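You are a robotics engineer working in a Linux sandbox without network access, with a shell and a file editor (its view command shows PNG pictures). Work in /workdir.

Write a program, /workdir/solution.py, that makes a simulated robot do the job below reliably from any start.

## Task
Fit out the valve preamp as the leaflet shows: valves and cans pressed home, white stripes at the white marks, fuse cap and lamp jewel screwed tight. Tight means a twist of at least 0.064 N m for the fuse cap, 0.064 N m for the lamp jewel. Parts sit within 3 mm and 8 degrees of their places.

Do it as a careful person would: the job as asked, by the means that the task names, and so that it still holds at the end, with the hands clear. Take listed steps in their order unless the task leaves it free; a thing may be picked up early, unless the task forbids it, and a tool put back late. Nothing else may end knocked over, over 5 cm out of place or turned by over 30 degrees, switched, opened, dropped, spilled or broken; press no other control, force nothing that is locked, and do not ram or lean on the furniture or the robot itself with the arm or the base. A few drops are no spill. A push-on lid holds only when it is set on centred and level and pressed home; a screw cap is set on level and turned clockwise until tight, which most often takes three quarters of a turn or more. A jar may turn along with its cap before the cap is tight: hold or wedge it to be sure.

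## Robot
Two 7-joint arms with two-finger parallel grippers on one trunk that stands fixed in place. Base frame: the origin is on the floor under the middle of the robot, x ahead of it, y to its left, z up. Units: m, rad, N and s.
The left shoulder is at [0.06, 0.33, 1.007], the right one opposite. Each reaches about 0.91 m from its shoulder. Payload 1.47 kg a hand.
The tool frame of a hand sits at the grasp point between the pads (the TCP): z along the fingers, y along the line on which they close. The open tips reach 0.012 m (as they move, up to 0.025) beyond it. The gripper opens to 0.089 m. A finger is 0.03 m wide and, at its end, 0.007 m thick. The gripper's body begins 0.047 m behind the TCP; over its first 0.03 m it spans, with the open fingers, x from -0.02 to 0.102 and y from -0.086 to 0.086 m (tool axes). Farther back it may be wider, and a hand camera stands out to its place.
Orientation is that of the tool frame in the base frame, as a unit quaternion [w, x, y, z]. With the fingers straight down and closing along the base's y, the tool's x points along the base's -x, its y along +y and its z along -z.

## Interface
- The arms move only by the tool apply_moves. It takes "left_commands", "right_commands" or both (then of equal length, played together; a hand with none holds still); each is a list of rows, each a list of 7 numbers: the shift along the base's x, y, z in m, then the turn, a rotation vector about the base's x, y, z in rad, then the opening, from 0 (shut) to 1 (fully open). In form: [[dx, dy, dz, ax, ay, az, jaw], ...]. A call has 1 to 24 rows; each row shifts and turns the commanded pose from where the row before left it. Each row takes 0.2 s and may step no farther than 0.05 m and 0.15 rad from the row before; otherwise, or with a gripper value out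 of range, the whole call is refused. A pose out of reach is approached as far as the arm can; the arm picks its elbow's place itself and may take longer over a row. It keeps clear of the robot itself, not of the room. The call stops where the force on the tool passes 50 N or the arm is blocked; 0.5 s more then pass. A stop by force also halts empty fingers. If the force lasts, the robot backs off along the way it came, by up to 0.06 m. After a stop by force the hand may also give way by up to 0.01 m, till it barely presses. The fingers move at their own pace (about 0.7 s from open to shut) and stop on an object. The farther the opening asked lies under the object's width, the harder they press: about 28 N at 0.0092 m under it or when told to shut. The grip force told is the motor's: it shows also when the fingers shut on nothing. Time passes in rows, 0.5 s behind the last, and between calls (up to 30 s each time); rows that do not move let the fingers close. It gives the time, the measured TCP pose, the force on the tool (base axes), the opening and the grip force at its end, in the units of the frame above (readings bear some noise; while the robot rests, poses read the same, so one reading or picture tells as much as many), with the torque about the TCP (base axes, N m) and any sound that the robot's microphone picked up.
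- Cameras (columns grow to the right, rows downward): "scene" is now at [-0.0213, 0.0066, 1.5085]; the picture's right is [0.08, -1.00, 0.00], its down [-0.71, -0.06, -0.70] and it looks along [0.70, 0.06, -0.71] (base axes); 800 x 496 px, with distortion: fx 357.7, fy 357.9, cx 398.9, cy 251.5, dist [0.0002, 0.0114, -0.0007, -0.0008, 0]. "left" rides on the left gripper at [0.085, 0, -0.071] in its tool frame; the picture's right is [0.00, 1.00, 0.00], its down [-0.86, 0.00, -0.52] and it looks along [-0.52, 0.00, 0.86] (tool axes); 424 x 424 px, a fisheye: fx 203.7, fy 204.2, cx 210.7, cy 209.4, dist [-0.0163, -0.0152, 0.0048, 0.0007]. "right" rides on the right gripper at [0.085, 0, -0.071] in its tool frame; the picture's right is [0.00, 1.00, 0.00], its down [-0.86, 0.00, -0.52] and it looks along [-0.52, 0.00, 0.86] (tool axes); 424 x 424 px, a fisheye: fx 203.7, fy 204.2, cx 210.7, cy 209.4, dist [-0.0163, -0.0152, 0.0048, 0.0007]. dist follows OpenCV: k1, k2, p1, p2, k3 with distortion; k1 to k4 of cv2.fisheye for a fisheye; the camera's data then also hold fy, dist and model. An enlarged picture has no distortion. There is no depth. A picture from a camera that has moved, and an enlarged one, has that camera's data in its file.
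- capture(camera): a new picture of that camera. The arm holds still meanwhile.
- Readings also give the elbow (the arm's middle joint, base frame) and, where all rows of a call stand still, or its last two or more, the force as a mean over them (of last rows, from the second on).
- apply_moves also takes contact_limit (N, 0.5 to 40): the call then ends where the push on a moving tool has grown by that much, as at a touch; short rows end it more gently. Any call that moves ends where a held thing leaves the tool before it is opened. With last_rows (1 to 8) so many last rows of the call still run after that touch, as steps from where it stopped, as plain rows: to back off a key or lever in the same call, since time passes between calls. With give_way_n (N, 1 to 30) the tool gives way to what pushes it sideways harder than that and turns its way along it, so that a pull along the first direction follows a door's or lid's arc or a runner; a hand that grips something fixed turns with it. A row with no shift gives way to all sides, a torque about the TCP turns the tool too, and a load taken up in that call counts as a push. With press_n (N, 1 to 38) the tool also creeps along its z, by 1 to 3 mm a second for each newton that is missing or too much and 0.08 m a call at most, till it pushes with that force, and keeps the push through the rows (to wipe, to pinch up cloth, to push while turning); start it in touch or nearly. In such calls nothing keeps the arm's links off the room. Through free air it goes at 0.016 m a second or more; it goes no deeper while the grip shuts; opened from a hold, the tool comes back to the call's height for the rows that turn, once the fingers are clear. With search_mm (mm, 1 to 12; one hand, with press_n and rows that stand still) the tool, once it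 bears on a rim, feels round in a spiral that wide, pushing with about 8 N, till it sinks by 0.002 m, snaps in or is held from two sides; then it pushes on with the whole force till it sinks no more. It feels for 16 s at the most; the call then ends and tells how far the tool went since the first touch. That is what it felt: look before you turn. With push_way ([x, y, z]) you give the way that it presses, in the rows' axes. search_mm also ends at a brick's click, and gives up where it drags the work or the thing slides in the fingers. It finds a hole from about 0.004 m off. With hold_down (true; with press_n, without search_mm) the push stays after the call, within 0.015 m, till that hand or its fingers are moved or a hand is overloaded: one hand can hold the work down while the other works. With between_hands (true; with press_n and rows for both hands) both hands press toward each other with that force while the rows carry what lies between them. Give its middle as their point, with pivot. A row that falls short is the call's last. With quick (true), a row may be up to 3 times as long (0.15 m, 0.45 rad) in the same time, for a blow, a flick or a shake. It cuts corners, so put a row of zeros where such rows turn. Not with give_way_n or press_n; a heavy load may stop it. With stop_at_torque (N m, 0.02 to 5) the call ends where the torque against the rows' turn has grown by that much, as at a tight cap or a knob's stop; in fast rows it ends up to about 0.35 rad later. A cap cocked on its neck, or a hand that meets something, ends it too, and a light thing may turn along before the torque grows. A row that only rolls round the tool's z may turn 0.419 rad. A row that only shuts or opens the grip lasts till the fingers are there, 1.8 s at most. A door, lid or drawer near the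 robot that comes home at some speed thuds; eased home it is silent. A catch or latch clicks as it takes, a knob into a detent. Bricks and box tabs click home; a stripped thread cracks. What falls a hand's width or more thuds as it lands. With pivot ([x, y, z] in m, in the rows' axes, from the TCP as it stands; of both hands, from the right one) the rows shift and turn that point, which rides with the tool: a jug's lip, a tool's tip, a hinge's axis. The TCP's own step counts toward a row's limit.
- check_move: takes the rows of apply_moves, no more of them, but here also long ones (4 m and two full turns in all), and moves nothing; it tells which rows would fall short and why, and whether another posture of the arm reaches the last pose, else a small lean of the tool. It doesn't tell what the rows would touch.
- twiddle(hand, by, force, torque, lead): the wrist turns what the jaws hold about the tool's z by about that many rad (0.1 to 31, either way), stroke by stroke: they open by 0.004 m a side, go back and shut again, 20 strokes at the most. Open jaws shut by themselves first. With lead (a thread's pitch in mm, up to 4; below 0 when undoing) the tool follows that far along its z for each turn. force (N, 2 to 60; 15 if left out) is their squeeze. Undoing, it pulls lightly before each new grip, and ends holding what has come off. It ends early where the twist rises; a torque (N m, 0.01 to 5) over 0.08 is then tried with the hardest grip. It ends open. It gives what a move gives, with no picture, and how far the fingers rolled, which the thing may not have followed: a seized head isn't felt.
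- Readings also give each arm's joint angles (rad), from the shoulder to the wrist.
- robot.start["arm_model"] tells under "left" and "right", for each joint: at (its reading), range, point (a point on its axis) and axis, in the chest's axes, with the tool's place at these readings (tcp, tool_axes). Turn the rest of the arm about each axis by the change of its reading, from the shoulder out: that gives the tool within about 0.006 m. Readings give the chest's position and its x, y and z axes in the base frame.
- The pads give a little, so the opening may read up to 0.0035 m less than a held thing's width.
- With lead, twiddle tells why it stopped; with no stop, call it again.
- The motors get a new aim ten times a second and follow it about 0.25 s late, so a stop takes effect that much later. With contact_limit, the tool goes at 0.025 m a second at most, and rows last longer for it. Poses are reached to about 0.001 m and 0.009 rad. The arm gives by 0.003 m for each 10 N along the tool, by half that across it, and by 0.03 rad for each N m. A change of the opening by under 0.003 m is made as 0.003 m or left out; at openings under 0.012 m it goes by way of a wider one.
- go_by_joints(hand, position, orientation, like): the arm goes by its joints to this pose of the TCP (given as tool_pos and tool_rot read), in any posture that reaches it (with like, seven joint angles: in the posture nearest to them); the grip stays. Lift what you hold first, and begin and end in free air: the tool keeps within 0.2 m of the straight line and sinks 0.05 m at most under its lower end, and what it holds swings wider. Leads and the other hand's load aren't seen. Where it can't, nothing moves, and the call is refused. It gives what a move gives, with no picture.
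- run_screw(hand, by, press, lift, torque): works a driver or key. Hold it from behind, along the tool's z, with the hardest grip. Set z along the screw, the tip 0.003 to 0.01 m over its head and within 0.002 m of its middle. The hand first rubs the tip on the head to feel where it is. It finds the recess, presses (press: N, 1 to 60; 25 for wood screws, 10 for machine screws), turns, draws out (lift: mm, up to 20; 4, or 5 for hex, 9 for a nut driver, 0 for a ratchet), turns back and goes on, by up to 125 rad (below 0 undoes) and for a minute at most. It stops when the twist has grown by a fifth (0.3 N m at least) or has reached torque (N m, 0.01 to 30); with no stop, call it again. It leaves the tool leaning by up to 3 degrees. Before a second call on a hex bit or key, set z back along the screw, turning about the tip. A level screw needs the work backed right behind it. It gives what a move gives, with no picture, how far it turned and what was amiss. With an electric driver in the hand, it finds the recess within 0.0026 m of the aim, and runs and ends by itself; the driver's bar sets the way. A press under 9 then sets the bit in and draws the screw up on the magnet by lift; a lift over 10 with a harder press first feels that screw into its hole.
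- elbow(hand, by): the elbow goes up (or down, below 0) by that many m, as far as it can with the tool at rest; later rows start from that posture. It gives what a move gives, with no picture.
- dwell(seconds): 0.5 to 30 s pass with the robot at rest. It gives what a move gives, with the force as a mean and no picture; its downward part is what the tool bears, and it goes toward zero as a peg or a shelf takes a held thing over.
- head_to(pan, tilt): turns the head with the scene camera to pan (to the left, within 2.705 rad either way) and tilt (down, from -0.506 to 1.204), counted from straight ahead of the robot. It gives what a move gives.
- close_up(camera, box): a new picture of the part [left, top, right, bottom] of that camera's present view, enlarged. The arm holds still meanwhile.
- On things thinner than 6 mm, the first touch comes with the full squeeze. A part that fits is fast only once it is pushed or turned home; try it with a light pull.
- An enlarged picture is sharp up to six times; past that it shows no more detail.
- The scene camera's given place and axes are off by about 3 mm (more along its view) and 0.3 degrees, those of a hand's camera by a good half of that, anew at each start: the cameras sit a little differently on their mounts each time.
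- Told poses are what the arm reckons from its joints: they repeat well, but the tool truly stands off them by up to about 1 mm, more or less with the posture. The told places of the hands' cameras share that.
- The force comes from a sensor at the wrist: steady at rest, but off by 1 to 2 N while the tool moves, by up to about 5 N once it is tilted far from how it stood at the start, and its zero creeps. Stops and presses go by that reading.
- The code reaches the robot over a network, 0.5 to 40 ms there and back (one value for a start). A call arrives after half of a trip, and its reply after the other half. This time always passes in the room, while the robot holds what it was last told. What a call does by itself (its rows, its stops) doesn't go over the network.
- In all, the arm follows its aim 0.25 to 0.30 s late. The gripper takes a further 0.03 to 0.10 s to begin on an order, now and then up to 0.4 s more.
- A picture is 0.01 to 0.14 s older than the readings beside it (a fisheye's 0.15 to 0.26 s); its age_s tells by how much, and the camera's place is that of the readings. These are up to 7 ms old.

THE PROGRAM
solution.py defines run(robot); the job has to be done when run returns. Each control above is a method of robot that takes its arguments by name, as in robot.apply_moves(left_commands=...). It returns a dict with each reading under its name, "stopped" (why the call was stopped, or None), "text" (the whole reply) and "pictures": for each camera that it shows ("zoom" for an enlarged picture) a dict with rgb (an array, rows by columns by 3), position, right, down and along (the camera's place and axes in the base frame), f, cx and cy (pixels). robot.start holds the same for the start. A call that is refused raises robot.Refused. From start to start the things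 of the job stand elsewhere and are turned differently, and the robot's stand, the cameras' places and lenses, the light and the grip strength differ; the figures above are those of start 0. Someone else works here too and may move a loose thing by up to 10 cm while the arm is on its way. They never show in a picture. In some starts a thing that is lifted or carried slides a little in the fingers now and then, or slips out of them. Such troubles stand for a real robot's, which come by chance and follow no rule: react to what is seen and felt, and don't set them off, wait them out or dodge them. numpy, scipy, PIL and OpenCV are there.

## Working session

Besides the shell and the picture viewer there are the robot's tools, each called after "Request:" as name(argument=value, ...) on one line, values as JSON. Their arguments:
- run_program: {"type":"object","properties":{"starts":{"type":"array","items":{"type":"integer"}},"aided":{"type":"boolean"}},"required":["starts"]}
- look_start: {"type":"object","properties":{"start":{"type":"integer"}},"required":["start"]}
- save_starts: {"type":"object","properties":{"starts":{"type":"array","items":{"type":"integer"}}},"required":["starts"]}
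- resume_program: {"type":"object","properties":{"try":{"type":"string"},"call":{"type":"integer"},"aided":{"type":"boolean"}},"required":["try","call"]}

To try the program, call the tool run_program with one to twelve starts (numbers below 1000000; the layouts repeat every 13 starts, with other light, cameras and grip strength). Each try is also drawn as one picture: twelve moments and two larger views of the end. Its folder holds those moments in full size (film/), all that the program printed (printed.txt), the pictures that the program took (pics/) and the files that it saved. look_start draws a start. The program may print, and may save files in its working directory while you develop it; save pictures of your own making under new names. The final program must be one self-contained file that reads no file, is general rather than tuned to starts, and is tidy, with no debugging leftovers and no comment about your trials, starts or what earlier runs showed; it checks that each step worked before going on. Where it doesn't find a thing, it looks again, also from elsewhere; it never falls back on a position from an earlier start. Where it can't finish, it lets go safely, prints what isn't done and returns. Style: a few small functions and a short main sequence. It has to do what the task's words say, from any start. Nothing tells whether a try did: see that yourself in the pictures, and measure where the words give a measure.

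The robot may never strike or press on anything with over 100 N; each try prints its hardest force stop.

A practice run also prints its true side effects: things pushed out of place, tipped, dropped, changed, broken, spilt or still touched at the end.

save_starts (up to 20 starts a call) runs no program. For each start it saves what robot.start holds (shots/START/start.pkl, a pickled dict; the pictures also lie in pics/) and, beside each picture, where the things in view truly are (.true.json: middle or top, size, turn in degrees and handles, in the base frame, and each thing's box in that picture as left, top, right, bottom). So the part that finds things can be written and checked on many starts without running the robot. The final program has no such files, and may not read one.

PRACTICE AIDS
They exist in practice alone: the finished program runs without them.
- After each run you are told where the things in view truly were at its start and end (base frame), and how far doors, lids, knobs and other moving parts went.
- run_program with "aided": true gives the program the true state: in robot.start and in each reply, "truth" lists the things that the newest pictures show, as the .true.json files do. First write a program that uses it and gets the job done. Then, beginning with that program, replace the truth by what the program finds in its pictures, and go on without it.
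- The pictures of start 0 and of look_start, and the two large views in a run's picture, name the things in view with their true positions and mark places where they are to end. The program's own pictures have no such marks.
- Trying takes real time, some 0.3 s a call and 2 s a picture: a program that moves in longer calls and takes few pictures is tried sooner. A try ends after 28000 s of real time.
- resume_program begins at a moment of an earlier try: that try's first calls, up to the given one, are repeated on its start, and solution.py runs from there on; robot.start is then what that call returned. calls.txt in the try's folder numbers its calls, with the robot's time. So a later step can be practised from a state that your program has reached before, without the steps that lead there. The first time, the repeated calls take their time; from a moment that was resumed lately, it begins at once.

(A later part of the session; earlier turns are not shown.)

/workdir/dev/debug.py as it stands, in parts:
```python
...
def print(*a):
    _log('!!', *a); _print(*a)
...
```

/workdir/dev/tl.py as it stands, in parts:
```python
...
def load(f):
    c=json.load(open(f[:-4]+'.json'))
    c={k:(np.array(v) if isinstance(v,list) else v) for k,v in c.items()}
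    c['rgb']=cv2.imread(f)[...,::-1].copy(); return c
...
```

Request:
run_program(starts=[400,401,402,403,404,405,406,407,408,409,410,411], aided=false)

```text
start 400: the program ran to its end; ended at 1136 s after 765 calls; force stops 0; side effects: none; picture: runs/056_start400/film.png
truly, at the start (base frame, m): valve preamp middle [0.841, -0.033, 0.797], turned -82.0 degrees; output valve middle [0.714, 0.336, 0.799], turned -38.0 degrees; rectifier valve middle [0.711, 0.264, 0.789], turned -143.0 degrees; small valve middle [0.645, 0.267, 0.782], turned -93.0 degrees; small valve middle [0.648, 0.339, 0.782], turned -93.0 degrees; small valve middle [0.588, 0.342, 0.782], turned -93.0 degrees; shield can middle [0.558, -0.041, 0.772], turned -113.0 degrees; shield can middle [0.644, -0.211, 0.772], turned -82.0 degrees; shield can middle [0.631, 0.019, 0.772], turned -99.0 degrees; fuse cap middle [0.706, 0.025, 0.753], turned -114.0 degrees; lamp jewel middle [0.579, -0.156, 0.752], turned -93.0 degrees; door lever middle [0.339, 0.522, 1.021], turned to -0.0 degrees (shut 0.0, open 40.0); valve holder middle [0.65, 0.303, 0.75], turned -93.0 degrees; tall block middle [0.57, -0.282, 0.78], turned -93.0 degrees
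truly, at the end (base frame, m): valve preamp middle [0.841, -0.033, 0.797], turned -83.0 degrees; output valve middle [0.868, 0.072, 0.85], turned -83.0 degrees; rectifier valve middle [0.878, -0.006, 0.84], turned -82.0 degrees; small valve middle [0.806, -0.031, 0.827], turned -118.0 degrees; small valve middle [0.792, 0.082, 0.827], turned -109.0 degrees; small valve middle [0.799, 0.025, 0.827], turned -112.0 degrees; shield can middle [0.792, 0.082, 0.828], turned -139.0 degrees; shield can middle [0.799, 0.025, 0.828], turned -37.0 degrees; shield can middle [0.806, -0.031, 0.828], turned -112.0 degrees; fuse cap middle [0.821, -0.151, 0.82], turned -135.0 degrees; lamp jewel middle [0.814, -0.092, 0.812], turned -99.0 degrees; door lever middle [0.339, 0.522, 1.021], turned to -0.0 degrees (shut 0.0, open 40.0); door middle [0.05, 0.522, 0.999], turned to 0.0 degrees (shut 0.0, open 100.0); tall block middle [0.57, -0.282, 0.78], turned -93.0 degrees; short block middle [0.563, -0.356, 0.755], turned -86.0 degrees; short block middle [0.563, -0.428, 0.755], turned -91.0 degrees
truly, parts that move: door lever turns from 0 (shut) to 40 (open) degrees: -0 at the start, -0 to -0 on the way, -0 at the end; door turns from 0 (shut) to 100 (open) degrees: 0 at the start, 0 to 0 on the way, 0 at the end
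Done.

start 401: the program ran to its end; ended at 1139 s after 756 calls; force stops 0; side effects: none; picture: runs/056_start401/film.png
truly, at the start (base frame, m): valve preamp middle [0.816, -0.01, 0.797], turned -106.0 degrees; output valve middle [0.721, 0.342, 0.799], turned -40.0 degrees; rectifier valve middle [0.715, 0.271, 0.789], turned -145.0 degrees; small valve middle [0.65, 0.276, 0.782], turned -95.0 degrees; small valve middle [0.655, 0.347, 0.782], turned -95.0 degrees; small valve middle [0.596, 0.352, 0.782], turned -95.0 degrees; shield can middle [0.539, -0.059, 0.772], turned -89.0 degrees; shield can middle [0.711, -0.218, 0.772], turned -92.0 degrees; shield can middle [0.647, -0.046, 0.772], turned -77.0 degrees; fuse cap middle [0.661, -0.139, 0.753], turned -106.0 degrees; lamp jewel middle [0.565, -0.192, 0.752], turned -92.0 degrees; door lever middle [0.339, 0.522, 1.021], turned to -0.0 degrees (shut 0.0, open 40.0); tall block middle [0.57, -0.282, 0.78], turned -93.0 degrees; tall block middle [0.643, -0.282, 0.78], turned -87.0 degrees; short block middle [0.563, -0.356, 0.755], turned -86.0 degrees; extra tall block middle [0.727, -0.278, 0.792], turned -94.0 degrees
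truly, at the end (base frame, m): valve preamp middle [0.815, -0.009, 0.797], turned -106.0 degrees; output valve middle [0.882, 0.076, 0.851], turned -106.0 degrees; rectifier valve middle [0.861, 0.001, 0.84], turned -106.0 degrees; small valve middle [0.784, 0.006, 0.827], turned -114.0 degrees; small valve middle [0.816, 0.116, 0.827], turned -128.0 degrees; small valve middle [0.8, 0.061, 0.827], turned -132.0 degrees; shield can middle [0.816, 0.116, 0.828], turned -81.0 degrees; shield can middle [0.8, 0.061, 0.828], turned -4.0 degrees; shield can middle [0.784, 0.006, 0.828], turned -54.0 degrees; fuse cap middle [0.751, -0.11, 0.82], turned -131.0 degrees; lamp jewel middle [0.767, -0.052, 0.812], turned -91.0 degrees; door lever middle [0.339, 0.522, 1.021], turned to -0.0 degrees (shut 0.0, open 40.0); door middle [0.05, 0.522, 0.999], turned to 0.0 degrees (shut 0.0, open 100.0); tall block middle [0.57, -0.282, 0.78], turned -93.0 degrees; short block middle [0.563, -0.356, 0.755], turned -86.0 degrees; short block middle [0.563, -0.428, 0.755], turned -91.0 degrees
truly, parts that move: door lever turns from 0 (shut) to 40 (open) degrees: -0 at the start, -0 to -0 on the way, -0 at the end; door turns from 0 (shut) to 100 (open) degrees: 0 at the start, 0 to 0 on the way, 0 at the end
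Done.

start 402: the program ran to its end; ended at 1099 s after 719 calls; force stops 0; side effects: none; picture: runs/056_start402/film.png
truly, at the start (base frame, m): valve preamp middle [0.817, -0.034, 0.797], turned -91.0 degrees; output valve middle [0.735, 0.286, 0.799], turned -40.0 degrees; rectifier valve middle [0.73, 0.215, 0.789], turned -145.0 degrees; small valve middle [0.664, 0.22, 0.782], turned -95.0 degrees; small valve middle [0.67, 0.292, 0.782], turned -95.0 degrees; small valve middle [0.61, 0.296, 0.782], turned -95.0 degrees; shield can middle [0.653, -0.134, 0.772], turned -94.0 degrees; shield can middle [0.612, -0.215, 0.772], turned -77.0 degrees; shield can middle [0.649, -0.035, 0.772], turned -103.0 degrees; fuse cap middle [0.551, -0.111, 0.753], turned -115.0 degrees; lamp jewel middle [0.698, -0.158, 0.752], turned -78.0 degrees; tall block middle [0.57, -0.282, 0.78], turned -94.0 degrees; valve holder middle [0.671, 0.255, 0.75], turned -95.0 degrees; door lever middle [0.339, 0.522, 1.021], turned to -0.0 degrees (shut 0.0, open 40.0); tall block middle [0.643, -0.282, 0.78], turned -87.0 degrees; short block middle [0.563, -0.356, 0.755], turned -86.0 degrees
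truly, at the end (base frame, m): valve preamp middle [0.817, -0.034, 0.797], turned -91.0 degrees; output valve middle [0.86, 0.065, 0.85], turned -92.0 degrees; rectifier valve middle [0.858, -0.013, 0.84], turned -92.0 degrees; small valve middle [0.783, -0.028, 0.827], turned -116.0 degrees; small valve middle [0.786, 0.086, 0.827], turned -114.0 degrees; small valve middle [0.785, 0.029, 0.827], turned -114.0 degrees; shield can middle [0.786, 0.086, 0.828], turned -78.0 degrees; shield can middle [0.784, 0.029, 0.828], turned 21.0 degrees; shield can middle [0.783, -0.028, 0.828], turned -118.0 degrees; fuse cap middle [0.78, -0.148, 0.82], turned -136.0 degrees; lamp jewel middle [0.782, -0.089, 0.812], turned -74.0 degrees; door lever middle [0.339, 0.522, 1.021], turned to -0.0 degrees (shut 0.0, open 40.0); door middle [0.05, 0.522, 0.999], turned to 0.0 degrees (shut 0.0, open 100.0); tall block middle [0.57, -0.282, 0.78], turned -94.0 degrees; short block middle [0.563, -0.356, 0.755], turned -86.0 degrees; short block middle [0.563, -0.428, 0.755], turned -91.0 degrees
truly, parts that move: door lever turns from 0 (shut) to 40 (open) degrees: -0 at the start, -0 to -0 on the way, -0 at the end; door turns from 0 (shut) to 100 (open) degrees: 0 at the start, 0 to 0 on the way, 0 at the end
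Done.

start 403: the program ran to its end; ended at 1001 s after 632 calls; force stops 0; side effects: none; picture: runs/056_start403/film.png
truly, at the start (base frame, m): valve preamp middle [0.772, 0.011, 0.797], turned -93.0 degrees; output valve middle [0.744, 0.297, 0.799], turned -62.0 degrees; rectifier valve middle [0.712, 0.233, 0.789], turned -167.0 degrees; small valve middle [0.653, 0.263, 0.782], turned -117.0 degrees; small valve middle [0.685, 0.327, 0.782], turned -117.0 degrees; small valve middle [0.632, 0.354, 0.782], turned -117.0 degrees; shield can middle [0.641, -0.139, 0.772], turned -56.0 degrees; shield can middle [0.754, -0.201, 0.772], turned -79.0 degrees; shield can middle [0.636, 0.002, 0.772], turned -104.0 degrees; fuse cap middle [0.644, -0.083, 0.753], turned -116.0 degrees; lamp jewel middle [0.591, -0.06, 0.752], turned -52.0 degrees; door lever middle [0.339, 0.522, 1.021], turned to -0.0 degrees (shut 0.0, open 40.0); valve holder middle [0.673, 0.293, 0.75], turned -117.0 degrees; tall block middle [0.57, -0.282, 0.78], turned -94.0 degrees; tall block middle [0.643, -0.282, 0.78], turned -87.0 degrees; door middle [0.05, 0.522, 0.999], turned to 0.0 degrees (shut 0.0, open 100.0)
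truly, at the end (base frame, m): valve preamp middle [0.772, 0.011, 0.797], turned -93.0 degrees; output valve middle [0.818, 0.109, 0.85], turned -94.0 degrees; rectifier valve middle [0.813, 0.031, 0.84], turned -94.0 degrees; small valve middle [0.738, 0.019, 0.827], turned -135.0 degrees; small valve middle [0.745, 0.133, 0.827], turned -143.0 degrees; small valve middle [0.741, 0.076, 0.827], turned -145.0 degrees; shield can middle [0.744, 0.133, 0.828], turned -21.0 degrees; shield can middle [0.741, 0.076, 0.828], turned 1.0 degrees; shield can middle [0.738, 0.019, 0.828], turned -81.0 degrees; fuse cap middle [0.731, -0.101, 0.82], turned -110.0 degrees; lamp jewel middle [0.735, -0.042, 0.812], turned -65.0 degrees; door lever middle [0.339, 0.522, 1.021], turned to -0.0 degrees (shut 0.0, open 40.0); door middle [0.05, 0.522, 0.999], turned to 0.0 degrees (shut 0.0, open 100.0); tall block middle [0.57, -0.282, 0.78], turned -94.0 degrees; short block middle [0.563, -0.356, 0.755], turned -86.0 degrees; short block middle [0.563, -0.428, 0.755], turned -91.0 degrees
truly, parts that move: door lever turns from 0 (shut) to 40 (open) degrees: -0 at the start, -0 to -0 on the way, -0 at the end; door turns from 0 (shut) to 100 (open) degrees: 0 at the start, 0 to 0 on the way, 0 at the end
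Done.

start 404: the program ran to its end; ended at 1117 s after 762 calls; force stops 1, the hardest at 50 N; side effects: none; picture: runs/056_start404/film.png
truly, at the start (base frame, m): valve preamp middle [0.811, 0.031, 0.797], turned -91.0 degrees; output valve middle [0.728, 0.343, 0.799], turned -52.0 degrees; rectifier valve middle [0.707, 0.274, 0.789], turned -157.0 degrees; small valve middle [0.644, 0.293, 0.782], turned -107.0 degrees; small valve middle [0.664, 0.362, 0.782], turned -107.0 degrees; small valve middle [0.607, 0.379, 0.782], turned -107.0 degrees; shield can middle [0.693, -0.159, 0.772], turned -103.0 degrees; shield can middle [0.623, -0.22, 0.772], turned -111.0 degrees; shield can middle [0.648, -0.093, 0.772], turned -101.0 degrees; fuse cap middle [0.693, -0.229, 0.753], turned -115.0 degrees; lamp jewel middle [0.551, -0.168, 0.752], turned -108.0 degrees; door lever middle [0.339, 0.522, 1.021], turned to -0.0 degrees (shut 0.0, open 40.0); valve holder middle [0.658, 0.326, 0.75], turned -107.0 degrees; tall block middle [0.57, -0.282, 0.78], turned -94.0 degrees; tall block middle [0.643, -0.282, 0.78], turned -87.0 degrees; short block middle [0.563, -0.356, 0.755], turned -86.0 degrees
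truly, at the end (base frame, m): valve preamp middle [0.81, 0.031, 0.797], turned -91.0 degrees; output valve middle [0.852, 0.13, 0.85], turned -91.0 degrees; rectifier valve middle [0.851, 0.052, 0.84], turned -91.0 degrees; small valve middle [0.776, 0.037, 0.827], turned -125.0 degrees; small valve middle [0.778, 0.151, 0.827], turned -134.0 degrees; small valve middle [0.777, 0.094, 0.827], turned -140.0 degrees; shield can middle [0.778, 0.151, 0.828], turned -79.0 degrees; shield can middle [0.777, 0.094, 0.828], turned -13.0 degrees; shield can middle [0.776, 0.037, 0.828], turned -106.0 degrees; fuse cap middle [0.774, -0.084, 0.82], turned -115.0 degrees; lamp jewel middle [0.775, -0.024, 0.812], turned -119.0 degrees; door lever middle [0.339, 0.522, 1.021], turned to -0.0 degrees (shut 0.0, open 40.0); door middle [0.05, 0.522, 0.999], turned to 0.0 degrees (shut 0.0, open 100.0); tall block middle [0.57, -0.282, 0.78], turned -94.0 degrees; short block middle [0.563, -0.356, 0.755], turned -86.0 degrees; short block middle [0.563, -0.428, 0.755], turned -91.0 degrees
truly, parts that move: door lever turns from 0 (shut) to 40 (open) degrees: -0 at the start, -0 to -0 on the way, -0 at the end; door turns from 0 (shut) to 100 (open) degrees: 0 at the start, 0 to 0 on the way, 0 at the end
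red can: the fingers did not get it
fuse cap: it is not where it should be
Done.

start 405: the program ran to its end; ended at 1234 s after 825 calls; force stops 0; side effects: none; picture: runs/056_start405/film.png
truly, at the start (base frame, m): valve preamp middle [0.809, 0.005, 0.797], turned -100.0 degrees; output valve middle [0.72, 0.312, 0.799], turned -55.0 degrees; rectifier valve middle [0.695, 0.244, 0.789], turned -160.0 degrees; small valve middle [0.633, 0.267, 0.782], turned -110.0 degrees; small valve middle [0.658, 0.335, 0.782], turned -110.0 degrees; small valve middle [0.602, 0.356, 0.782], turned -110.0 degrees; shield can middle [0.754, -0.195, 0.772], turned -66.0 degrees; shield can middle [0.651, -0.143, 0.772], turned -80.0 degrees; shield can middle [0.589, -0.073, 0.772], turned -85.0 degrees; fuse cap middle [0.656, 0.021, 0.753], turned -80.0 degrees; lamp jewel middle [0.582, -0.222, 0.752], turned -108.0 degrees; door lever middle [0.339, 0.522, 1.021], turned to -0.0 degrees (shut 0.0, open 40.0); tall block middle [0.57, -0.282, 0.78], turned -94.0 degrees; tall block middle [0.643, -0.282, 0.78], turned -87.0 degrees; short block middle [0.563, -0.356, 0.755], turned -86.0 degrees; extra tall block middle [0.727, -0.278, 0.792], turned -94.0 degrees
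truly, at the end (base frame, m): valve preamp middle [0.808, 0.005, 0.797], turned -100.0 degrees; output valve middle [0.866, 0.096, 0.851], turned -101.0 degrees; rectifier valve middle [0.852, 0.019, 0.84], turned -101.0 degrees; small valve middle [0.776, 0.017, 0.827], turned -127.0 degrees; small valve middle [0.796, 0.129, 0.827], turned -142.0 degrees; small valve middle [0.785, 0.074, 0.827], turned -144.0 degrees; shield can middle [0.796, 0.129, 0.828], turned -16.0 degrees; shield can middle [0.786, 0.073, 0.828], turned -59.0 degrees; shield can middle [0.775, 0.017, 0.828], turned -56.0 degrees; fuse cap middle [0.754, -0.102, 0.82], turned -117.0 degrees; lamp jewel middle [0.765, -0.043, 0.812], turned -91.0 degrees; door lever middle [0.339, 0.522, 1.021], turned to -0.0 degrees (shut 0.0, open 40.0); door middle [0.05, 0.522, 0.999], turned to 0.0 degrees (shut 0.0, open 100.0); tall block middle [0.57, -0.282, 0.78], turned -94.0 degrees; short block middle [0.563, -0.356, 0.755], turned -86.0 degrees; short block middle [0.563, -0.428, 0.755], turned -91.0 degrees
truly, parts that move: door lever turns from 0 (shut) to 40 (open) degrees: -0 at the start, -0 to -0 on the way, -0 at the end; door turns from 0 (shut) to 100 (open) degrees: 0 at the start, 0 to 0 on the way, 0 at the end
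Done.

start 406: the program ran to its end; ended at 1120 s after 727 calls; force stops 0; side effects: none; picture: runs/056_start406/film.png
truly, at the start (base frame, m): valve preamp middle [0.782, -0.044, 0.797], turned -91.0 degrees; output valve middle [0.717, 0.312, 0.799], turned 0.0 degrees; rectifier valve middle [0.758, 0.254, 0.789], turned -105.0 degrees; small valve middle [0.705, 0.215, 0.782], turned -55.0 degrees; small valve middle [0.663, 0.274, 0.782], turned -55.0 degrees; small valve middle [0.614, 0.239, 0.782], turned -55.0 degrees; shield can middle [0.661, -0.159, 0.772], turned -92.0 degrees; shield can middle [0.631, -0.226, 0.772], turned -109.0 degrees; shield can middle [0.626, 0.007, 0.772], turned -89.0 degrees; fuse cap middle [0.661, -0.078, 0.753], turned -56.0 degrees; lamp jewel middle [0.583, -0.162, 0.752], turned -85.0 degrees; door lever middle [0.339, 0.522, 1.021], turned to -0.0 degrees (shut 0.0, open 40.0); tall block middle [0.57, -0.282, 0.78], turned -94.0 degrees; tall block middle [0.643, -0.282, 0.78], turned -87.0 degrees; short block middle [0.563, -0.356, 0.755], turned -86.0 degrees; extra tall block middle [0.727, -0.278, 0.792], turned -94.0 degrees
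truly, at the end (base frame, m): valve preamp middle [0.781, -0.044, 0.797], turned -92.0 degrees; output valve middle [0.824, 0.055, 0.85], turned -92.0 degrees; rectifier valve middle [0.823, -0.023, 0.84], turned -90.0 degrees; small valve middle [0.748, -0.037, 0.827], turned -73.0 degrees; small valve middle [0.751, 0.077, 0.827], turned -74.0 degrees; small valve middle [0.749, 0.02, 0.827], turned -70.0 degrees; shield can middle [0.751, 0.077, 0.828], turned -44.0 degrees; shield can middle [0.749, 0.02, 0.828], turned 7.0 degrees; shield can middle [0.748, -0.037, 0.828], turned -106.0 degrees; fuse cap middle [0.744, -0.158, 0.82], turned -49.0 degrees; lamp jewel middle [0.746, -0.098, 0.812], turned -95.0 degrees; door lever middle [0.339, 0.522, 1.021], turned to -0.0 degrees (shut 0.0, open 40.0); door middle [0.05, 0.522, 0.999], turned to 0.0 degrees (shut 0.0, open 100.0); tall block middle [0.57, -0.282, 0.78], turned -94.0 degrees; short block middle [0.563, -0.356, 0.755], turned -86.0 degrees; short block middle [0.563, -0.428, 0.755], turned -91.0 degrees
truly, parts that move: door lever turns from 0 (shut) to 40 (open) degrees: -0 at the start, -0 to -0 on the way, -0 at the end; door turns from 0 (shut) to 100 (open) degrees: 0 at the start, 0 to 0 on the way, 0 at the end
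red can: it was hemmed in and has been set aside
Done.

start 407: the program ran to its end; ended at 1016 s after 654 calls; force stops 0; side effects: none; picture: runs/056_start407/film.png
truly, at the start (base frame, m): valve preamp middle [0.797, -0.038, 0.797], turned -100.0 degrees; output valve middle [0.708, 0.28, 0.799], turned -65.0 degrees; rectifier valve middle [0.672, 0.218, 0.789], turned -170.0 degrees; small valve middle [0.615, 0.251, 0.782], turned -120.0 degrees; small valve middle [0.651, 0.313, 0.782], turned -120.0 degrees; small valve middle [0.599, 0.343, 0.782], turned -120.0 degrees; shield can middle [0.554, -0.051, 0.772], turned -116.0 degrees; shield can middle [0.629, -0.162, 0.772], turned -70.0 degrees; shield can middle [0.583, 0.024, 0.772], turned -121.0 degrees; fuse cap middle [0.618, -0.075, 0.753], turned -79.0 degrees; lamp jewel middle [0.524, -0.19, 0.752], turned -85.0 degrees; door lever middle [0.339, 0.522, 1.021], turned to -0.0 degrees (shut 0.0, open 40.0); valve holder middle [0.636, 0.28, 0.75], turned -120.0 degrees; tall block middle [0.57, -0.282, 0.78], turned -94.0 degrees
truly, at the end (base frame, m): valve preamp middle [0.797, -0.038, 0.797], turned -100.0 degrees; output valve middle [0.855, 0.053, 0.85], turned -100.0 degrees; rectifier valve middle [0.842, -0.024, 0.84], turned -99.0 degrees; small valve middle [0.765, -0.026, 0.827], turned -140.0 degrees; small valve middle [0.785, 0.086, 0.827], turned -151.0 degrees; small valve middle [0.775, 0.029, 0.827], turned -155.0 degrees; shield can middle [0.785, 0.086, 0.828], turned -101.0 degrees; shield can middle [0.775, 0.03, 0.828], turned -35.0 degrees; shield can middle [0.765, -0.027, 0.828], turned -102.0 degrees; fuse cap middle [0.744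, -0.146, 0.82], turned -123.0 degrees; lamp jewel middle [0.754, -0.087, 0.812], turned -98.0 degrees; door lever middle [0.339, 0.522, 1.021], turned to -0.0 degrees (shut 0.0, open 40.0); door middle [0.05, 0.522, 0.999], turned to 0.0 degrees (shut 0.0, open 100.0); tall block middle [0.57, -0.282, 0.78], turned -94.0 degrees; short block middle [0.563, -0.356, 0.755], turned -86.0 degrees; short block middle [0.563, -0.428, 0.755], turned -91.0 degrees
truly, parts that move: door lever turns from 0 (shut) to 40 (open) degrees: -0 at the start, -0 to -0 on the way, -0 at the end; door turns from 0 (shut) to 100 (open) degrees: 0 at the start, 0 to 0 on the way, 0 at the end
fuse: it does not go into its holder
fuse: it does not go into its holder
Done.

start 408: the program ran to its end; ended at 1110 s after 735 calls; force stops 0; side effects: none; picture: runs/056_start408/film.png
truly, at the start (base frame, m): valve preamp middle [0.78, -0.035, 0.797], turned -90.0 degrees; output valve middle [0.674, 0.341, 0.799], turned -14.0 degrees; rectifier valve middle [0.699, 0.274, 0.789], turned -119.0 degrees; small valve middle [0.638, 0.251, 0.782], turned -69.0 degrees; small valve middle [0.612, 0.318, 0.782], turned -69.0 degrees; small valve middle [0.556, 0.296, 0.782], turned -69.0 degrees; shield can middle [0.613, -0.169, 0.772], turned -98.0 degrees; shield can middle [0.649, -0.225, 0.772], turned -105.0 degrees; shield can middle [0.583, -0.045, 0.772], turned -125.0 degrees; fuse cap middle [0.542, -0.146, 0.753], turned -112.0 degrees; lamp jewel middle [0.599, -0.234, 0.752], turned -121.0 degrees; door lever middle [0.339, 0.522, 1.021], turned to -0.0 degrees (shut 0.0, open 40.0); tall block middle [0.57, -0.282, 0.78], turned -94.0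 degrees; valve holder middle [0.629, 0.286, 0.75], turned -69.0 degrees; tall block middle [0.643, -0.282, 0.78], turned -87.0 degrees; short block middle [0.563, -0.356, 0.755], turned -86.0 degrees
truly, at the end (base frame, m): valve preamp middle [0.779, -0.035, 0.797], turned -90.0 degrees; output valve middle [0.819, 0.066, 0.851], turned -92.0 degrees; rectifier valve middle [0.82, -0.013, 0.84], turned -89.0 degrees; small valve middle [0.745, -0.029, 0.827], turned -74.0 degrees; small valve middle [0.745, 0.085, 0.827], turned -88.0 degrees; small valve middle [0.744, 0.029, 0.827], turned -89.0 degrees; shield can middle [0.745, 0.085, 0.828], turned -63.0 degrees; shield can middle [0.745, 0.028, 0.828], turned -7.0 degrees; shield can middle [0.745, -0.029, 0.828], turned -135.0 degrees; fuse cap middle [0.745, -0.15, 0.82], turned -129.0 degrees; lamp jewel middle [0.745, -0.09, 0.812], turned -67.0 degrees; door lever middle [0.339, 0.522, 1.021], turned to -0.0 degrees (shut 0.0, open 40.0); door middle [0.05, 0.522, 0.999], turned to 0.0 degrees (shut 0.0, open 100.0); tall block middle [0.57, -0.282, 0.78], turned -94.0 degrees; short block middle [0.563, -0.356, 0.755], turned -86.0 degrees; short block middle [0.563, -0.428, 0.755], turned -91.0 degrees
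truly, parts that move: door lever turns from 0 (shut) to 40 (open) degrees: -0 at the start, -0 to -0 on the way, -0 at the end; door turns from 0 (shut) to 100 (open) degrees: 0 at the start, 0 to 0 on the way, 0 at the end
Done.

start 409: the program ran to its end; ended at 1144 s after 741 calls; force stops 0; side effects: none; picture: runs/056_start409/film.png
truly, at the start (base frame, m): valve preamp middle [0.816, -0.027, 0.797], turned -82.0 degrees; output valve middle [0.729, 0.313, 0.799], turned -22.0 degrees; rectifier valve middle [0.745, 0.243, 0.789], turned -127.0 degrees; small valve middle [0.681, 0.228, 0.782], turned -77.0 degrees; small valve middle [0.665, 0.298, 0.782], turned -77.0 degrees; small valve middle [0.606, 0.284, 0.782], turned -77.0 degrees; shield can middle [0.654, -0.147, 0.772], turned -83.0 degrees; shield can middle [0.665, -0.23, 0.772], turned -89.0 degrees; shield can middle [0.653, -0.044, 0.772], turned -67.0 degrees; fuse cap middle [0.558, -0.032, 0.753], turned -90.0 degrees; lamp jewel middle [0.57, -0.212, 0.752], turned -92.0 degrees; door lever middle [0.339, 0.522, 1.021], turned to -0.0 degrees (shut 0.0, open 40.0); tall block middle [0.57, -0.282, 0.78], turned -93.0 degrees; tall block middle [0.643, -0.282, 0.78], turned -87.0 degrees; short block middle [0.563, -0.356, 0.755], turned -86.0 degrees
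truly, at the end (base frame, m): valve preamp middle [0.816, -0.027, 0.797], turned -82.0 degrees; output valve middle [0.843, 0.078, 0.851], turned -82.0 degrees; rectifier valve middle [0.854, 0.0, 0.84], turned -81.0 degrees; small valve middle [0.782, -0.025, 0.827], turned -114.0 degrees; small valve middle [0.767, 0.088, 0.827], turned -93.0 degrees; small valve middle [0.774, 0.031, 0.827], turned -90.0 degrees; shield can middle [0.766, 0.088, 0.828], turned -35.0 degrees; shield can middle [0.774, 0.031, 0.828], turned 53.0 degrees; shield can middle [0.782, -0.025, 0.828], turned -70.0 degrees; fuse cap middle [0.798, -0.145, 0.82], turned -112.0 degrees; lamp jewel middle [0.79, -0.086, 0.812], turned -47.0 degrees; door lever middle [0.339, 0.522, 1.021], turned to -0.0 degrees (shut 0.0, open 40.0); door middle [0.05, 0.522, 0.999], turned to 0.0 degrees (shut 0.0, open 100.0); tall block middle [0.57, -0.282, 0.78], turned -93.0 degrees; short block middle [0.563, -0.356, 0.755], turned -86.0 degrees; short block middle [0.563, -0.428, 0.755], turned -91.0 degrees
truly, parts that move: door lever turns from 0 (shut) to 40 (open) degrees: -0 at the start, -0 to -0 on the way, -0 at the end; door turns from 0 (shut) to 100 (open) degrees: 0 at the start, 0 to 0 on the way, 0 at the end
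lamp jewel: it is not where it should be
Done.

start 410: the program ran to its end; ended at 1108 s after 705 calls; force stops 0; side effects: none; picture: runs/056_start410/film.png
truly, at the start (base frame, m): valve preamp middle [0.779, 0.023, 0.797], turned -88.0 degrees; output valve middle [0.708, 0.346, 0.799], turned -28.0 degrees; rectifier valve middle [0.717, 0.275, 0.789], turned -133.0 degrees; small valve middle [0.652, 0.266, 0.782], turned -83.0 degrees; small valve middle [0.642, 0.337, 0.782], turned -83.0 degrees; small valve middle [0.583, 0.329, 0.782], turned -83.0 degrees; shield can middle [0.561, -0.065, 0.772], turned -111.0 degrees; shield can middle [0.527, -0.15, 0.772], turned -90.0 degrees; shield can middle [0.588, -0.007, 0.772], turned -51.0 degrees; fuse cap middle [0.711, -0.172, 0.753], turned -58.0 degrees; lamp jewel middle [0.578, -0.202, 0.752], turned -100.0 degrees; door lever middle [0.339, 0.522, 1.021], turned to -0.0 degrees (shut 0.0, open 40.0); valve holder middle [0.651, 0.302, 0.75], turned -83.0 degrees; tall block middle [0.57, -0.282, 0.78], turned -94.0 degrees; tall block middle [0.643, -0.282, 0.78], turned -87.0 degrees
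truly, at the end (base frame, m): valve preamp middle [0.778, 0.023, 0.797], turned -89.0 degrees; output valve middle [0.817, 0.125, 0.851], turned -89.0 degrees; rectifier valve middle [0.819, 0.046, 0.84], turned -88.0 degrees; small valve middle [0.744, 0.028, 0.827], turned -110.0 degrees; small valve middle [0.742, 0.142, 0.827], turned -103.0 degrees; small valve middle [0.743, 0.086, 0.827], turned -102.0 degrees; shield can middle [0.742, 0.142, 0.828], turned -85.0 degrees; shield can middle [0.743, 0.085, 0.828], turned -50.0 degrees; shield can middle [0.744, 0.028, 0.828], turned -60.0 degrees; fuse cap middle [0.747, -0.092, 0.82], turned -68.0 degrees; lamp jewel middle [0.746, -0.032, 0.812], turned -81.0 degrees; door lever middle [0.339, 0.522, 1.021], turned to -0.0 degrees (shut 0.0, open 40.0); door middle [0.05, 0.522, 0.999], turned to 0.0 degrees (shut 0.0, open 100.0); tall block middle [0.57, -0.282, 0.78], turned -94.0 degrees; short block middle [0.563, -0.356, 0.755], turned -86.0 degrees; short block middle [0.563, -0.428, 0.755], turned -91.0 degrees
truly, parts that move: door lever turns from 0 (shut) to 40 (open) degrees: -0 at the start, -0 to -0 on the way, -0 at the end; door turns from 0 (shut) to 100 (open) degrees: 0 at the start, 0 to 0 on the way, 0 at the end
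Done.

start 411: the program ran to its end; ended at 1130 s after 726 calls; force stops 0; side effects: none; picture: runs/056_start411/film.png
truly, at the start (base frame, m): valve preamp middle [0.798, -0.028, 0.797], turned -92.0 degrees; output valve middle [0.663, 0.352, 0.799], turned -3.0 degrees; rectifier valve middle [0.702, 0.291, 0.789], turned -108.0 degrees; small valve middle [0.646, 0.256, 0.782], turned -58.0 degrees; small valve middle [0.608, 0.316, 0.782], turned -58.0 degrees; small valve middle [0.557, 0.284, 0.782], turned -58.0 degrees; shield can middle [0.627, -0.139, 0.772], turned -84.0 degrees; shield can middle [0.641, -0.226, 0.772], turned -107.0 degrees; shield can middle [0.673, -0.042, 0.772], turned -96.0 degrees; fuse cap middle [0.565, -0.172, 0.753], turned -90.0 degrees; lamp jewel middle [0.553, -0.074, 0.752], turned -123.0 degrees; door lever middle [0.339, 0.522, 1.021], turned to -0.0 degrees (shut 0.0, open 40.0); tall block middle [0.57, -0.282, 0.78], turned -94.0 degrees; valve holder middle [0.63, 0.288, 0.75], turned -58.0 degrees; tall block middle [0.643, -0.282, 0.78], turned -87.0 degrees; short block middle [0.563, -0.356, 0.755], turned -86.0 degrees
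truly, at the end (base frame, m): valve preamp middle [0.798, -0.028, 0.797], turned -92.0 degrees; output valve middle [0.842, 0.071, 0.85], turned -92.0 degrees; rectifier valve middle [0.84, -0.007, 0.84], turned -90.0 degrees; small valve middle [0.764, -0.02, 0.827], turned -72.0 degrees; small valve middle [0.768, 0.094, 0.827], turned -80.0 degrees; small valve middle [0.766, 0.037, 0.827], turned -80.0 degrees; shield can middle [0.768, 0.094, 0.828], turned -43.0 degrees; shield can middle [0.766, 0.037, 0.828], turned 14.0 degrees; shield can middle [0.764, -0.02, 0.828], turned -122.0 degrees; fuse cap middle [0.759, -0.141, 0.82], turned -97.0 degrees; lamp jewel middle [0.762, -0.081, 0.812], turned -145.0 degrees; door lever middle [0.339, 0.522, 1.021], turned to -0.0 degrees (shut 0.0, open 40.0); door middle [0.05, 0.522, 0.999], turned to 0.0 degrees (shut 0.0, open 100.0); tall block middle [0.57, -0.282, 0.78], turned -94.0 degrees; short block middle [0.563, -0.356, 0.755], turned -86.0 degrees; short block middle [0.563, -0.428, 0.755], turned -91.0 degrees
truly, parts that move: door lever turns from 0 (shut) to 40 (open) degrees: -0 at the start, -0 to -0 on the way, -0 at the end; door turns from 0 (shut) to 100 (open) degrees: 0 at the start, 0 to 0 on the way, 0 at the end
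Done.
```

```bash
cd /workdir && cat runs/056_start404/printed.txt; python3 - <<'E'
import glob,json
from PIL import Image, ImageDraw
r='runs/056_start404'
calls=[l.split() for l in open(r+'/calls.txt') if l[0].isdigit()]
cu=[c for c in calls if c[-1]=='close_up']
fs=sorted(glob.glob(r+'/pics/*_zoom.png'))
print(len(cu),len(fs))
for i,(c,f) in enumerate(zip(cu,fs)):
    j=json.load(open(f[:-4]+'.json')); p=j['position']
    if p[2]>1.3: print(i,c[0],c[1],f[-12:],'scene')
E
```

```text
red can: the fingers did not get it
fuse cap: it is not where it should be
Done.
80 80
0 8 12.1 010_zoom.png scene
2 13 20.0 016_zoom.png scene
13 107 140.3 129_zoom.png scene
15 115 151.6 138_zoom.png scene
23 183 229.7 213_zoom.png scene
26 195 246.3 227_zoom.png scene
31 233 288.2 268_zoom.png scene
37 277 336.8 314_zoom.png scene
42 314 380.0 353_zoom.png scene
46 349 419.8 405_zoom.png scene
51 388 468.7 446_zoom.png scene
57 439 528.6 500_zoom.png scene
62 477 574.1 539_zoom.png scene
67 511 613.2 574_zoom.png scene
72 640 880.4 710_zoom.png scene
75 660 902.2 731_zoom.png scene
```

```bash
cd /workdir && sed -n 314,362p runs/056_start404/calls.txt | tr '\n' ';'; echo; ls runs/056_start404/pics | grep png | awk -F_ '$1>=353 && $1<=425'; python3 - <<'E'
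import glob
from PIL import Image, ImageDraw
fs=sorted(glob.glob('runs/056_start404/pics/*_zoom.png'))
sel=fs[42:48]+fs[72:78]
W=Image.new('RGB',(6*300,2*300))
for i,f in enumerate(sel):
    im=Image.open(f).convert('RGB').resize((300,300)); ImageDraw.Draw(im).text((3,3),f[-12:],fill='yellow')
    W.paste(im,((i%6)*300,(i//6)*300))
W.save('tmp/v404.png')
E
```

```text
314 380.0 s close_up;315 384.2 s go_by_joints;316 385.2 s dwell;317 385.2 s close_up;318 387.6 s apply_moves;319 391.6 s apply_moves;320 392.9 s apply_moves;321 393.7 s apply_moves;322 394.5 s apply_moves;323 395.3 s apply_moves;324 396.1 s apply_moves;325 396.9 s apply_moves;326 397.7 s apply_moves;327 398.4 s apply_moves;328 399.2 s apply_moves;329 400.0 s apply_moves;330 400.8 s apply_moves;331 401.6 s apply_moves;332 402.4 s apply_moves;333 403.1 s apply_moves;334 403.9 s apply_moves;335 404.9 s dwell;336 404.9 s close_up;337 405.7 s apply_moves;338 406.5 s apply_moves;339 407.5 s dwell;340 407.5 s close_up;341 408.3 s apply_moves;342 409.3 s dwell;343 410.7 s apply_moves;344 412.2 s apply_moves;345 413.6 s apply_moves;346 416.6 s apply_moves;347 418.0 s go_by_joints;348 419.8 s go_by_joints;349 419.8 s close_up;350 423.8 s apply_moves;351 426.3 s go_by_joints;352 427.6 s go_by_joints;353 428.9 s go_by_joints;354 429.7 s apply_moves;355 430.7 s dwell;356 430.7 s close_up;357 431.7 s apply_moves;358 434.3 s apply_moves;359 435.3 s dwell;360 435.4 s close_up;361 436.7 s apply_moves;362 437.7 s apply_moves;
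353_zoom.png
357_zoom.png
391_zoom.png
395_zoom.png
405_zoom.png
413_zoom.png
417_zoom.png
424_zoom.png
425_zoom.png
```

View /workdir/tmp/v404.png

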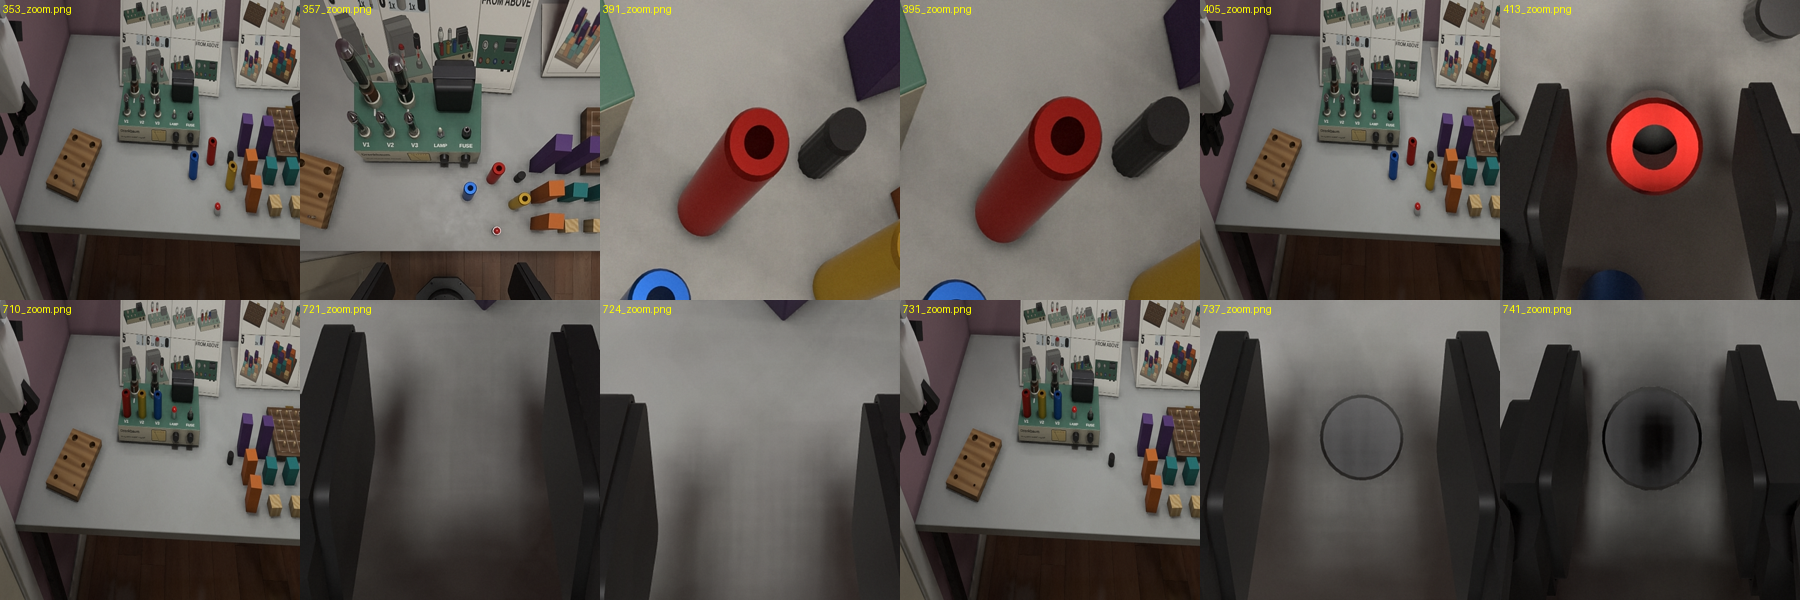

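```bash
cd /workdir && cat > solution.py <<'E'
def run(robot):
    r = robot.start
    print(r['text'][:1500])
E
python3 - <<'E'
import json
for n in (357,391,395,413):
    j=json.load(open(f'/workdir/runs/056_start404/pics/{n}_zoom.json')); print(n,j['position'],j['along'])
E
ls runs/056_start404/film
```

```text
357 [0.5384, -0.0509, 1.154] [-0.0197, 0.0015, -0.9998]
391 [0.6181, -0.0006, 1.0537] [-0.1754, 0.0072, -0.9845]
395 [0.6181, -0.0006, 1.0537] [-0.1754, 0.0072, -0.9845]
413 [0.7115, -0.1767, 0.9532] [0.0443, -0.0433, -0.9981]
00_0s.png
01_36s.png
02_85s.png
03_122s.png
04_175s.png
05_273s.png
06_384s.png
07_584s.png
08_686s.png
09_809s.png
10_999s.png
11_1117s.png
```

Request:
resume_program(try="056_start404", call=319)

```text
start 404: the program ran to its end; ended at 391 s after 0 calls; force stops 0; side effects: none; picture: runs/057_start404/film.png
truly, at the start (base frame, m): valve preamp middle [0.811, 0.031, 0.797], turned -91.0 degrees; output valve middle [0.728, 0.343, 0.799], turned -52.0 degrees; rectifier valve middle [0.707, 0.274, 0.789], turned -157.0 degrees; small valve middle [0.644, 0.293, 0.782], turned -107.0 degrees; small valve middle [0.664, 0.362, 0.782], turned -107.0 degrees; small valve middle [0.607, 0.379, 0.782], turned -107.0 degrees; shield can middle [0.693, -0.159, 0.772], turned -103.0 degrees; shield can middle [0.623, -0.22, 0.772], turned -111.0 degrees; shield can middle [0.648, -0.093, 0.772], turned -101.0 degrees; fuse cap middle [0.693, -0.229, 0.753], turned -115.0 degrees; lamp jewel middle [0.551, -0.168, 0.752], turned -108.0 degrees; door lever middle [0.339, 0.522, 1.021], turned to -0.0 degrees (shut 0.0, open 40.0); valve holder middle [0.658, 0.326, 0.75], turned -107.0 degrees; tall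 block middle [0.57, -0.282, 0.78], turned -94.0 degrees; tall block middle [0.643, -0.282, 0.78], turned -87.0 degrees; short block middle [0.563, -0.356, 0.755], turned -86.0 degrees
truly, at the end (base frame, m): valve preamp middle [0.811, 0.031, 0.797], turned -91.0 degrees; output valve middle [0.852, 0.13, 0.85], turned -91.0 degrees; rectifier valve middle [0.851, 0.052, 0.84], turned -91.0 degrees; small valve middle [0.777, 0.037, 0.827], turned -125.0 degrees; small valve middle [0.778, 0.151, 0.827], turned -134.0 degrees; small valve middle [0.778, 0.094, 0.827], turned -140.0 degrees; shield can middle [0.693, -0.159, 0.772], turned -103.0 degrees; shield can middle [0.623, -0.22, 0.772], turned -111.0 degrees; shield can middle [0.648, -0.093, 0.772], turned -101.0 degrees; fuse cap middle [0.693, -0.229, 0.753], turned -115.0 degrees; lamp jewel middle [0.551, -0.168, 0.752], turned -108.0 degrees; tall block middle [0.57, -0.282, 0.78], turned -94.0 degrees; valve holder middle [0.658, 0.326, 0.75], turned -107.0 degrees; tall block middle [0.643, -0.282, 0.78], turned -87.0 degrees; extra tall block middle [0.727, -0.278, 0.792], turned -94.0 degrees; short block middle [0.563, -0.356, 0.755], turned -86.0 degrees
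truly, parts that move: door lever turns from 0 (shut) to 40 (open) degrees: -0 at the start, -0 to -0 on the way, -0 at the end; door turns from 0 (shut) to 100 (open) degrees: 0 at the start, 0 to 0 on the way, 0 at the end
clock: 390.9
left_tool_pos: [0.5251, 0.0708, 0.9907]
left_tool_rot: [0.042, 0.975, -0.16, 0.146]
left_ft_force: [0.4, 0.4, -0.1]
left_moment: [-0.05, 0.06, -0.01]
left_width: 0.0416
left_finger_force: 0.0
left_joint angles: [0.237, -0.012, 0.278, 2.086, -0.026, 0.764, 0.206]
left_elbow: [0.102, 0.3049, 1.301]
right_tool_pos: [0.4997, -0.0504, 1.0499]
right_tool_rot: [0.0, 0.966, -0.001, 0.259]
right_ft_force: [-0.2, 0.0, 0.2]
right_moment: [0.01, -0.02, 0.01]
right_width: 0.0889
right_finger_force: 0.0
right_joint angles: [-0.438, -0.314, 1.012, 2.145, -0.04, 0.728, 0.637]
right_elbow: [0.021, -0.262, 1.2942]
left joints allow a turn about the tool's z of: [3.142, -2.793]
chest position: [-0.0001, 0.0, 1.0071]
chest axes: [[1.0, -0.0001, 0.0], [0.0001, 1.0, 0.0], [0.0, 0.0, 1.0]]
head pan, tilt: [0.033, 0.785]
```

```bash
cd /workdir && cat > solution.py <<'E'
def run(robot):
    r = robot.start
    print(r['stopped'], [(k, r[k]) for k in r if k.endswith(('tool_pos', 'ft_force', 'width'))])
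E
grep -n close_up runs/056_start407/calls.txt | tail -24 | cut -d: -f2 | tr '\n' ';'
```

```text
373 465.5 s close_up;379 474.1 s close_up;383 478.7 s close_up;390 487.1 s close_up;391 487.1 s close_up;411 513.0 s close_up;418 523.5 s close_up;422 527.8 s close_up;429 535.6 s close_up;430 535.7 s close_up;442 545.7 s close_up;443 545.9 s close_up;454 555.5 s close_up;455 555.6 s close_up;470 570.3 s close_up;477 579.5 s close_up;481 584.1 s close_up;489 592.1 s close_up;490 592.2 s close_up;567 797.0 s close_up;574 806.0 s close_up;578 810.6 s close_up;586 818.7 s close_up;587 818.9 s close_up;
```

Request:
resume_program(try="056_start404", call=341)

```text
start 404: the program ran to its end; ended at 407 s after 0 calls; force stops 0; side effects: none; picture: runs/058_start404/film.png
truly, at the start (base frame, m): valve preamp middle [0.811, 0.031, 0.797], turned -91.0 degrees; output valve middle [0.728, 0.343, 0.799], turned -52.0 degrees; rectifier valve middle [0.707, 0.274, 0.789], turned -157.0 degrees; small valve middle [0.644, 0.293, 0.782], turned -107.0 degrees; small valve middle [0.664, 0.362, 0.782], turned -107.0 degrees; small valve middle [0.607, 0.379, 0.782], turned -107.0 degrees; shield can middle [0.693, -0.159, 0.772], turned -103.0 degrees; shield can middle [0.623, -0.22, 0.772], turned -111.0 degrees; shield can middle [0.648, -0.093, 0.772], turned -101.0 degrees; fuse cap middle [0.693, -0.229, 0.753], turned -115.0 degrees; lamp jewel middle [0.551, -0.168, 0.752], turned -108.0 degrees; door lever middle [0.339, 0.522, 1.021], turned to -0.0 degrees (shut 0.0, open 40.0); valve holder middle [0.658, 0.326, 0.75], turned -107.0 degrees; tall block middle [0.57, -0.282, 0.78], turned -94.0 degrees; tall block middle [0.643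, -0.282, 0.78], turned -87.0 degrees; short block middle [0.563, -0.356, 0.755], turned -86.0 degrees
truly, at the end (base frame, m): valve preamp middle [0.811, 0.031, 0.797], turned -91.0 degrees; rectifier valve middle [0.851, 0.052, 0.84], turned -91.0 degrees; small valve middle [0.777, 0.037, 0.827], turned -125.0 degrees; small valve middle [0.778, 0.151, 0.827], turned -134.0 degrees; small valve middle [0.778, 0.094, 0.827], turned -140.0 degrees; shield can middle [0.693, -0.159, 0.772], turned -103.0 degrees; shield can middle [0.623, -0.22, 0.772], turned -111.0 degrees; shield can middle [0.648, -0.093, 0.772], turned -101.0 degrees; fuse cap middle [0.693, -0.229, 0.753], turned -115.0 degrees; lamp jewel middle [0.551, -0.168, 0.752], turned -108.0 degrees; tall block middle [0.57, -0.282, 0.78], turned -94.0 degrees; tall block middle [0.643, -0.282, 0.78], turned -87.0 degrees; extra tall block middle [0.727, -0.278, 0.792], turned -94.0 degrees; valve holder middle [0.658, 0.326, 0.75], turned -107.0 degrees; short block middle [0.563, -0.356, 0.755], turned -86.0 degrees; medium block middle [0.646, -0.356, 0.767], turned -94.0 degrees
truly, parts that move: door lever turns from 0 (shut) to 40 (open) degrees: -0 at the start, -0 to -0 on the way, -0 at the end
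None [('left_tool_pos', [0.5671, 0.0159, 0.9572]), ('left_ft_force', [2.0, 4.4, 1.4]), ('left_width', 0.0416), ('right_tool_pos', [0.4997, -0.0523, 1.0482]), ('right_ft_force', [-1.5, -4.0, -1.3]), ('right_width', 0.0889)]
```

```bash
cd /workdir && sed -n 430,470p runs/056_start407/calls.txt | awk '{printf "%s %s %s; ", $1,$2,substr($4,1,5)}'; cat > solution.py <<'E'
def run(robot):
    r = robot.start
    print(r['stopped'], [(k, r[k]) for k in r if k.endswith(('tool_pos', 'ft_force', 'width'))])
    for t in r.get('truth') or []:
        if t['name'] in ('fuse', 'valve preamp'):
            print('   ', t['name'], t['centre'], t.get('foot_top_z'), t.get('tilt'), t.get('yaw'))
E
python3 - <<'E'
import glob
from PIL import Image, ImageDraw
r='runs/056_start407'
calls=[l.split() for l in open(r+'/calls.txt') if l[0].isdigit()]
cu=[c for c in calls if c[-1]=='close_up']
fs=sorted(glob.glob(r+'/pics/*_zoom.png'))
sel=[(c,f) for c,f in zip(cu,fs) if 422<=int(c[0])<=455]
W=Image.new('RGB',(len(sel)*250,250))
for i,(c,f) in enumerate(sel):
    im=Image.open(f).convert('RGB').resize((250,250)); ImageDraw.Draw(im).text((3,3),c[0],fill='yellow')
    W.paste(im,(i*250,0))
W.save('tmp/v407.png')
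E
```

```text
430 535.7 close; 431 536.9 apply; 432 538.1 apply; 433 538.8 apply; 434 539.6 apply; 435 540.3 apply; 436 541.1 apply; 437 541.8 apply; 438 542.6 apply; 439 543.7 apply; 440 544.7 go_by; 441 545.7 dwell; 442 545.7 close; 443 545.9 close; 444 547.3 apply; 445 548.4 apply; 446 549.2 apply; 447 549.9 apply; 448 550.7 apply; 449 551.4 apply; 450 552.3 apply; 451 553.5 apply; 452 554.5 go_by; 453 555.5 dwell; 454 555.5 close; 455 555.6 close; 456 557.1 apply; 457 558.2 apply; 458 559.0 apply; 459 559.7 apply; 460 560.5 apply; 461 561.2 apply; 462 562.0 apply; 463 562.7 apply; 464 563.5 apply; 465 564.2 apply; 466 564.9 apply; 467 566.6 apply; 468 568.1 apply; 469 570.3 go_by; 470 570.3 close; 
```

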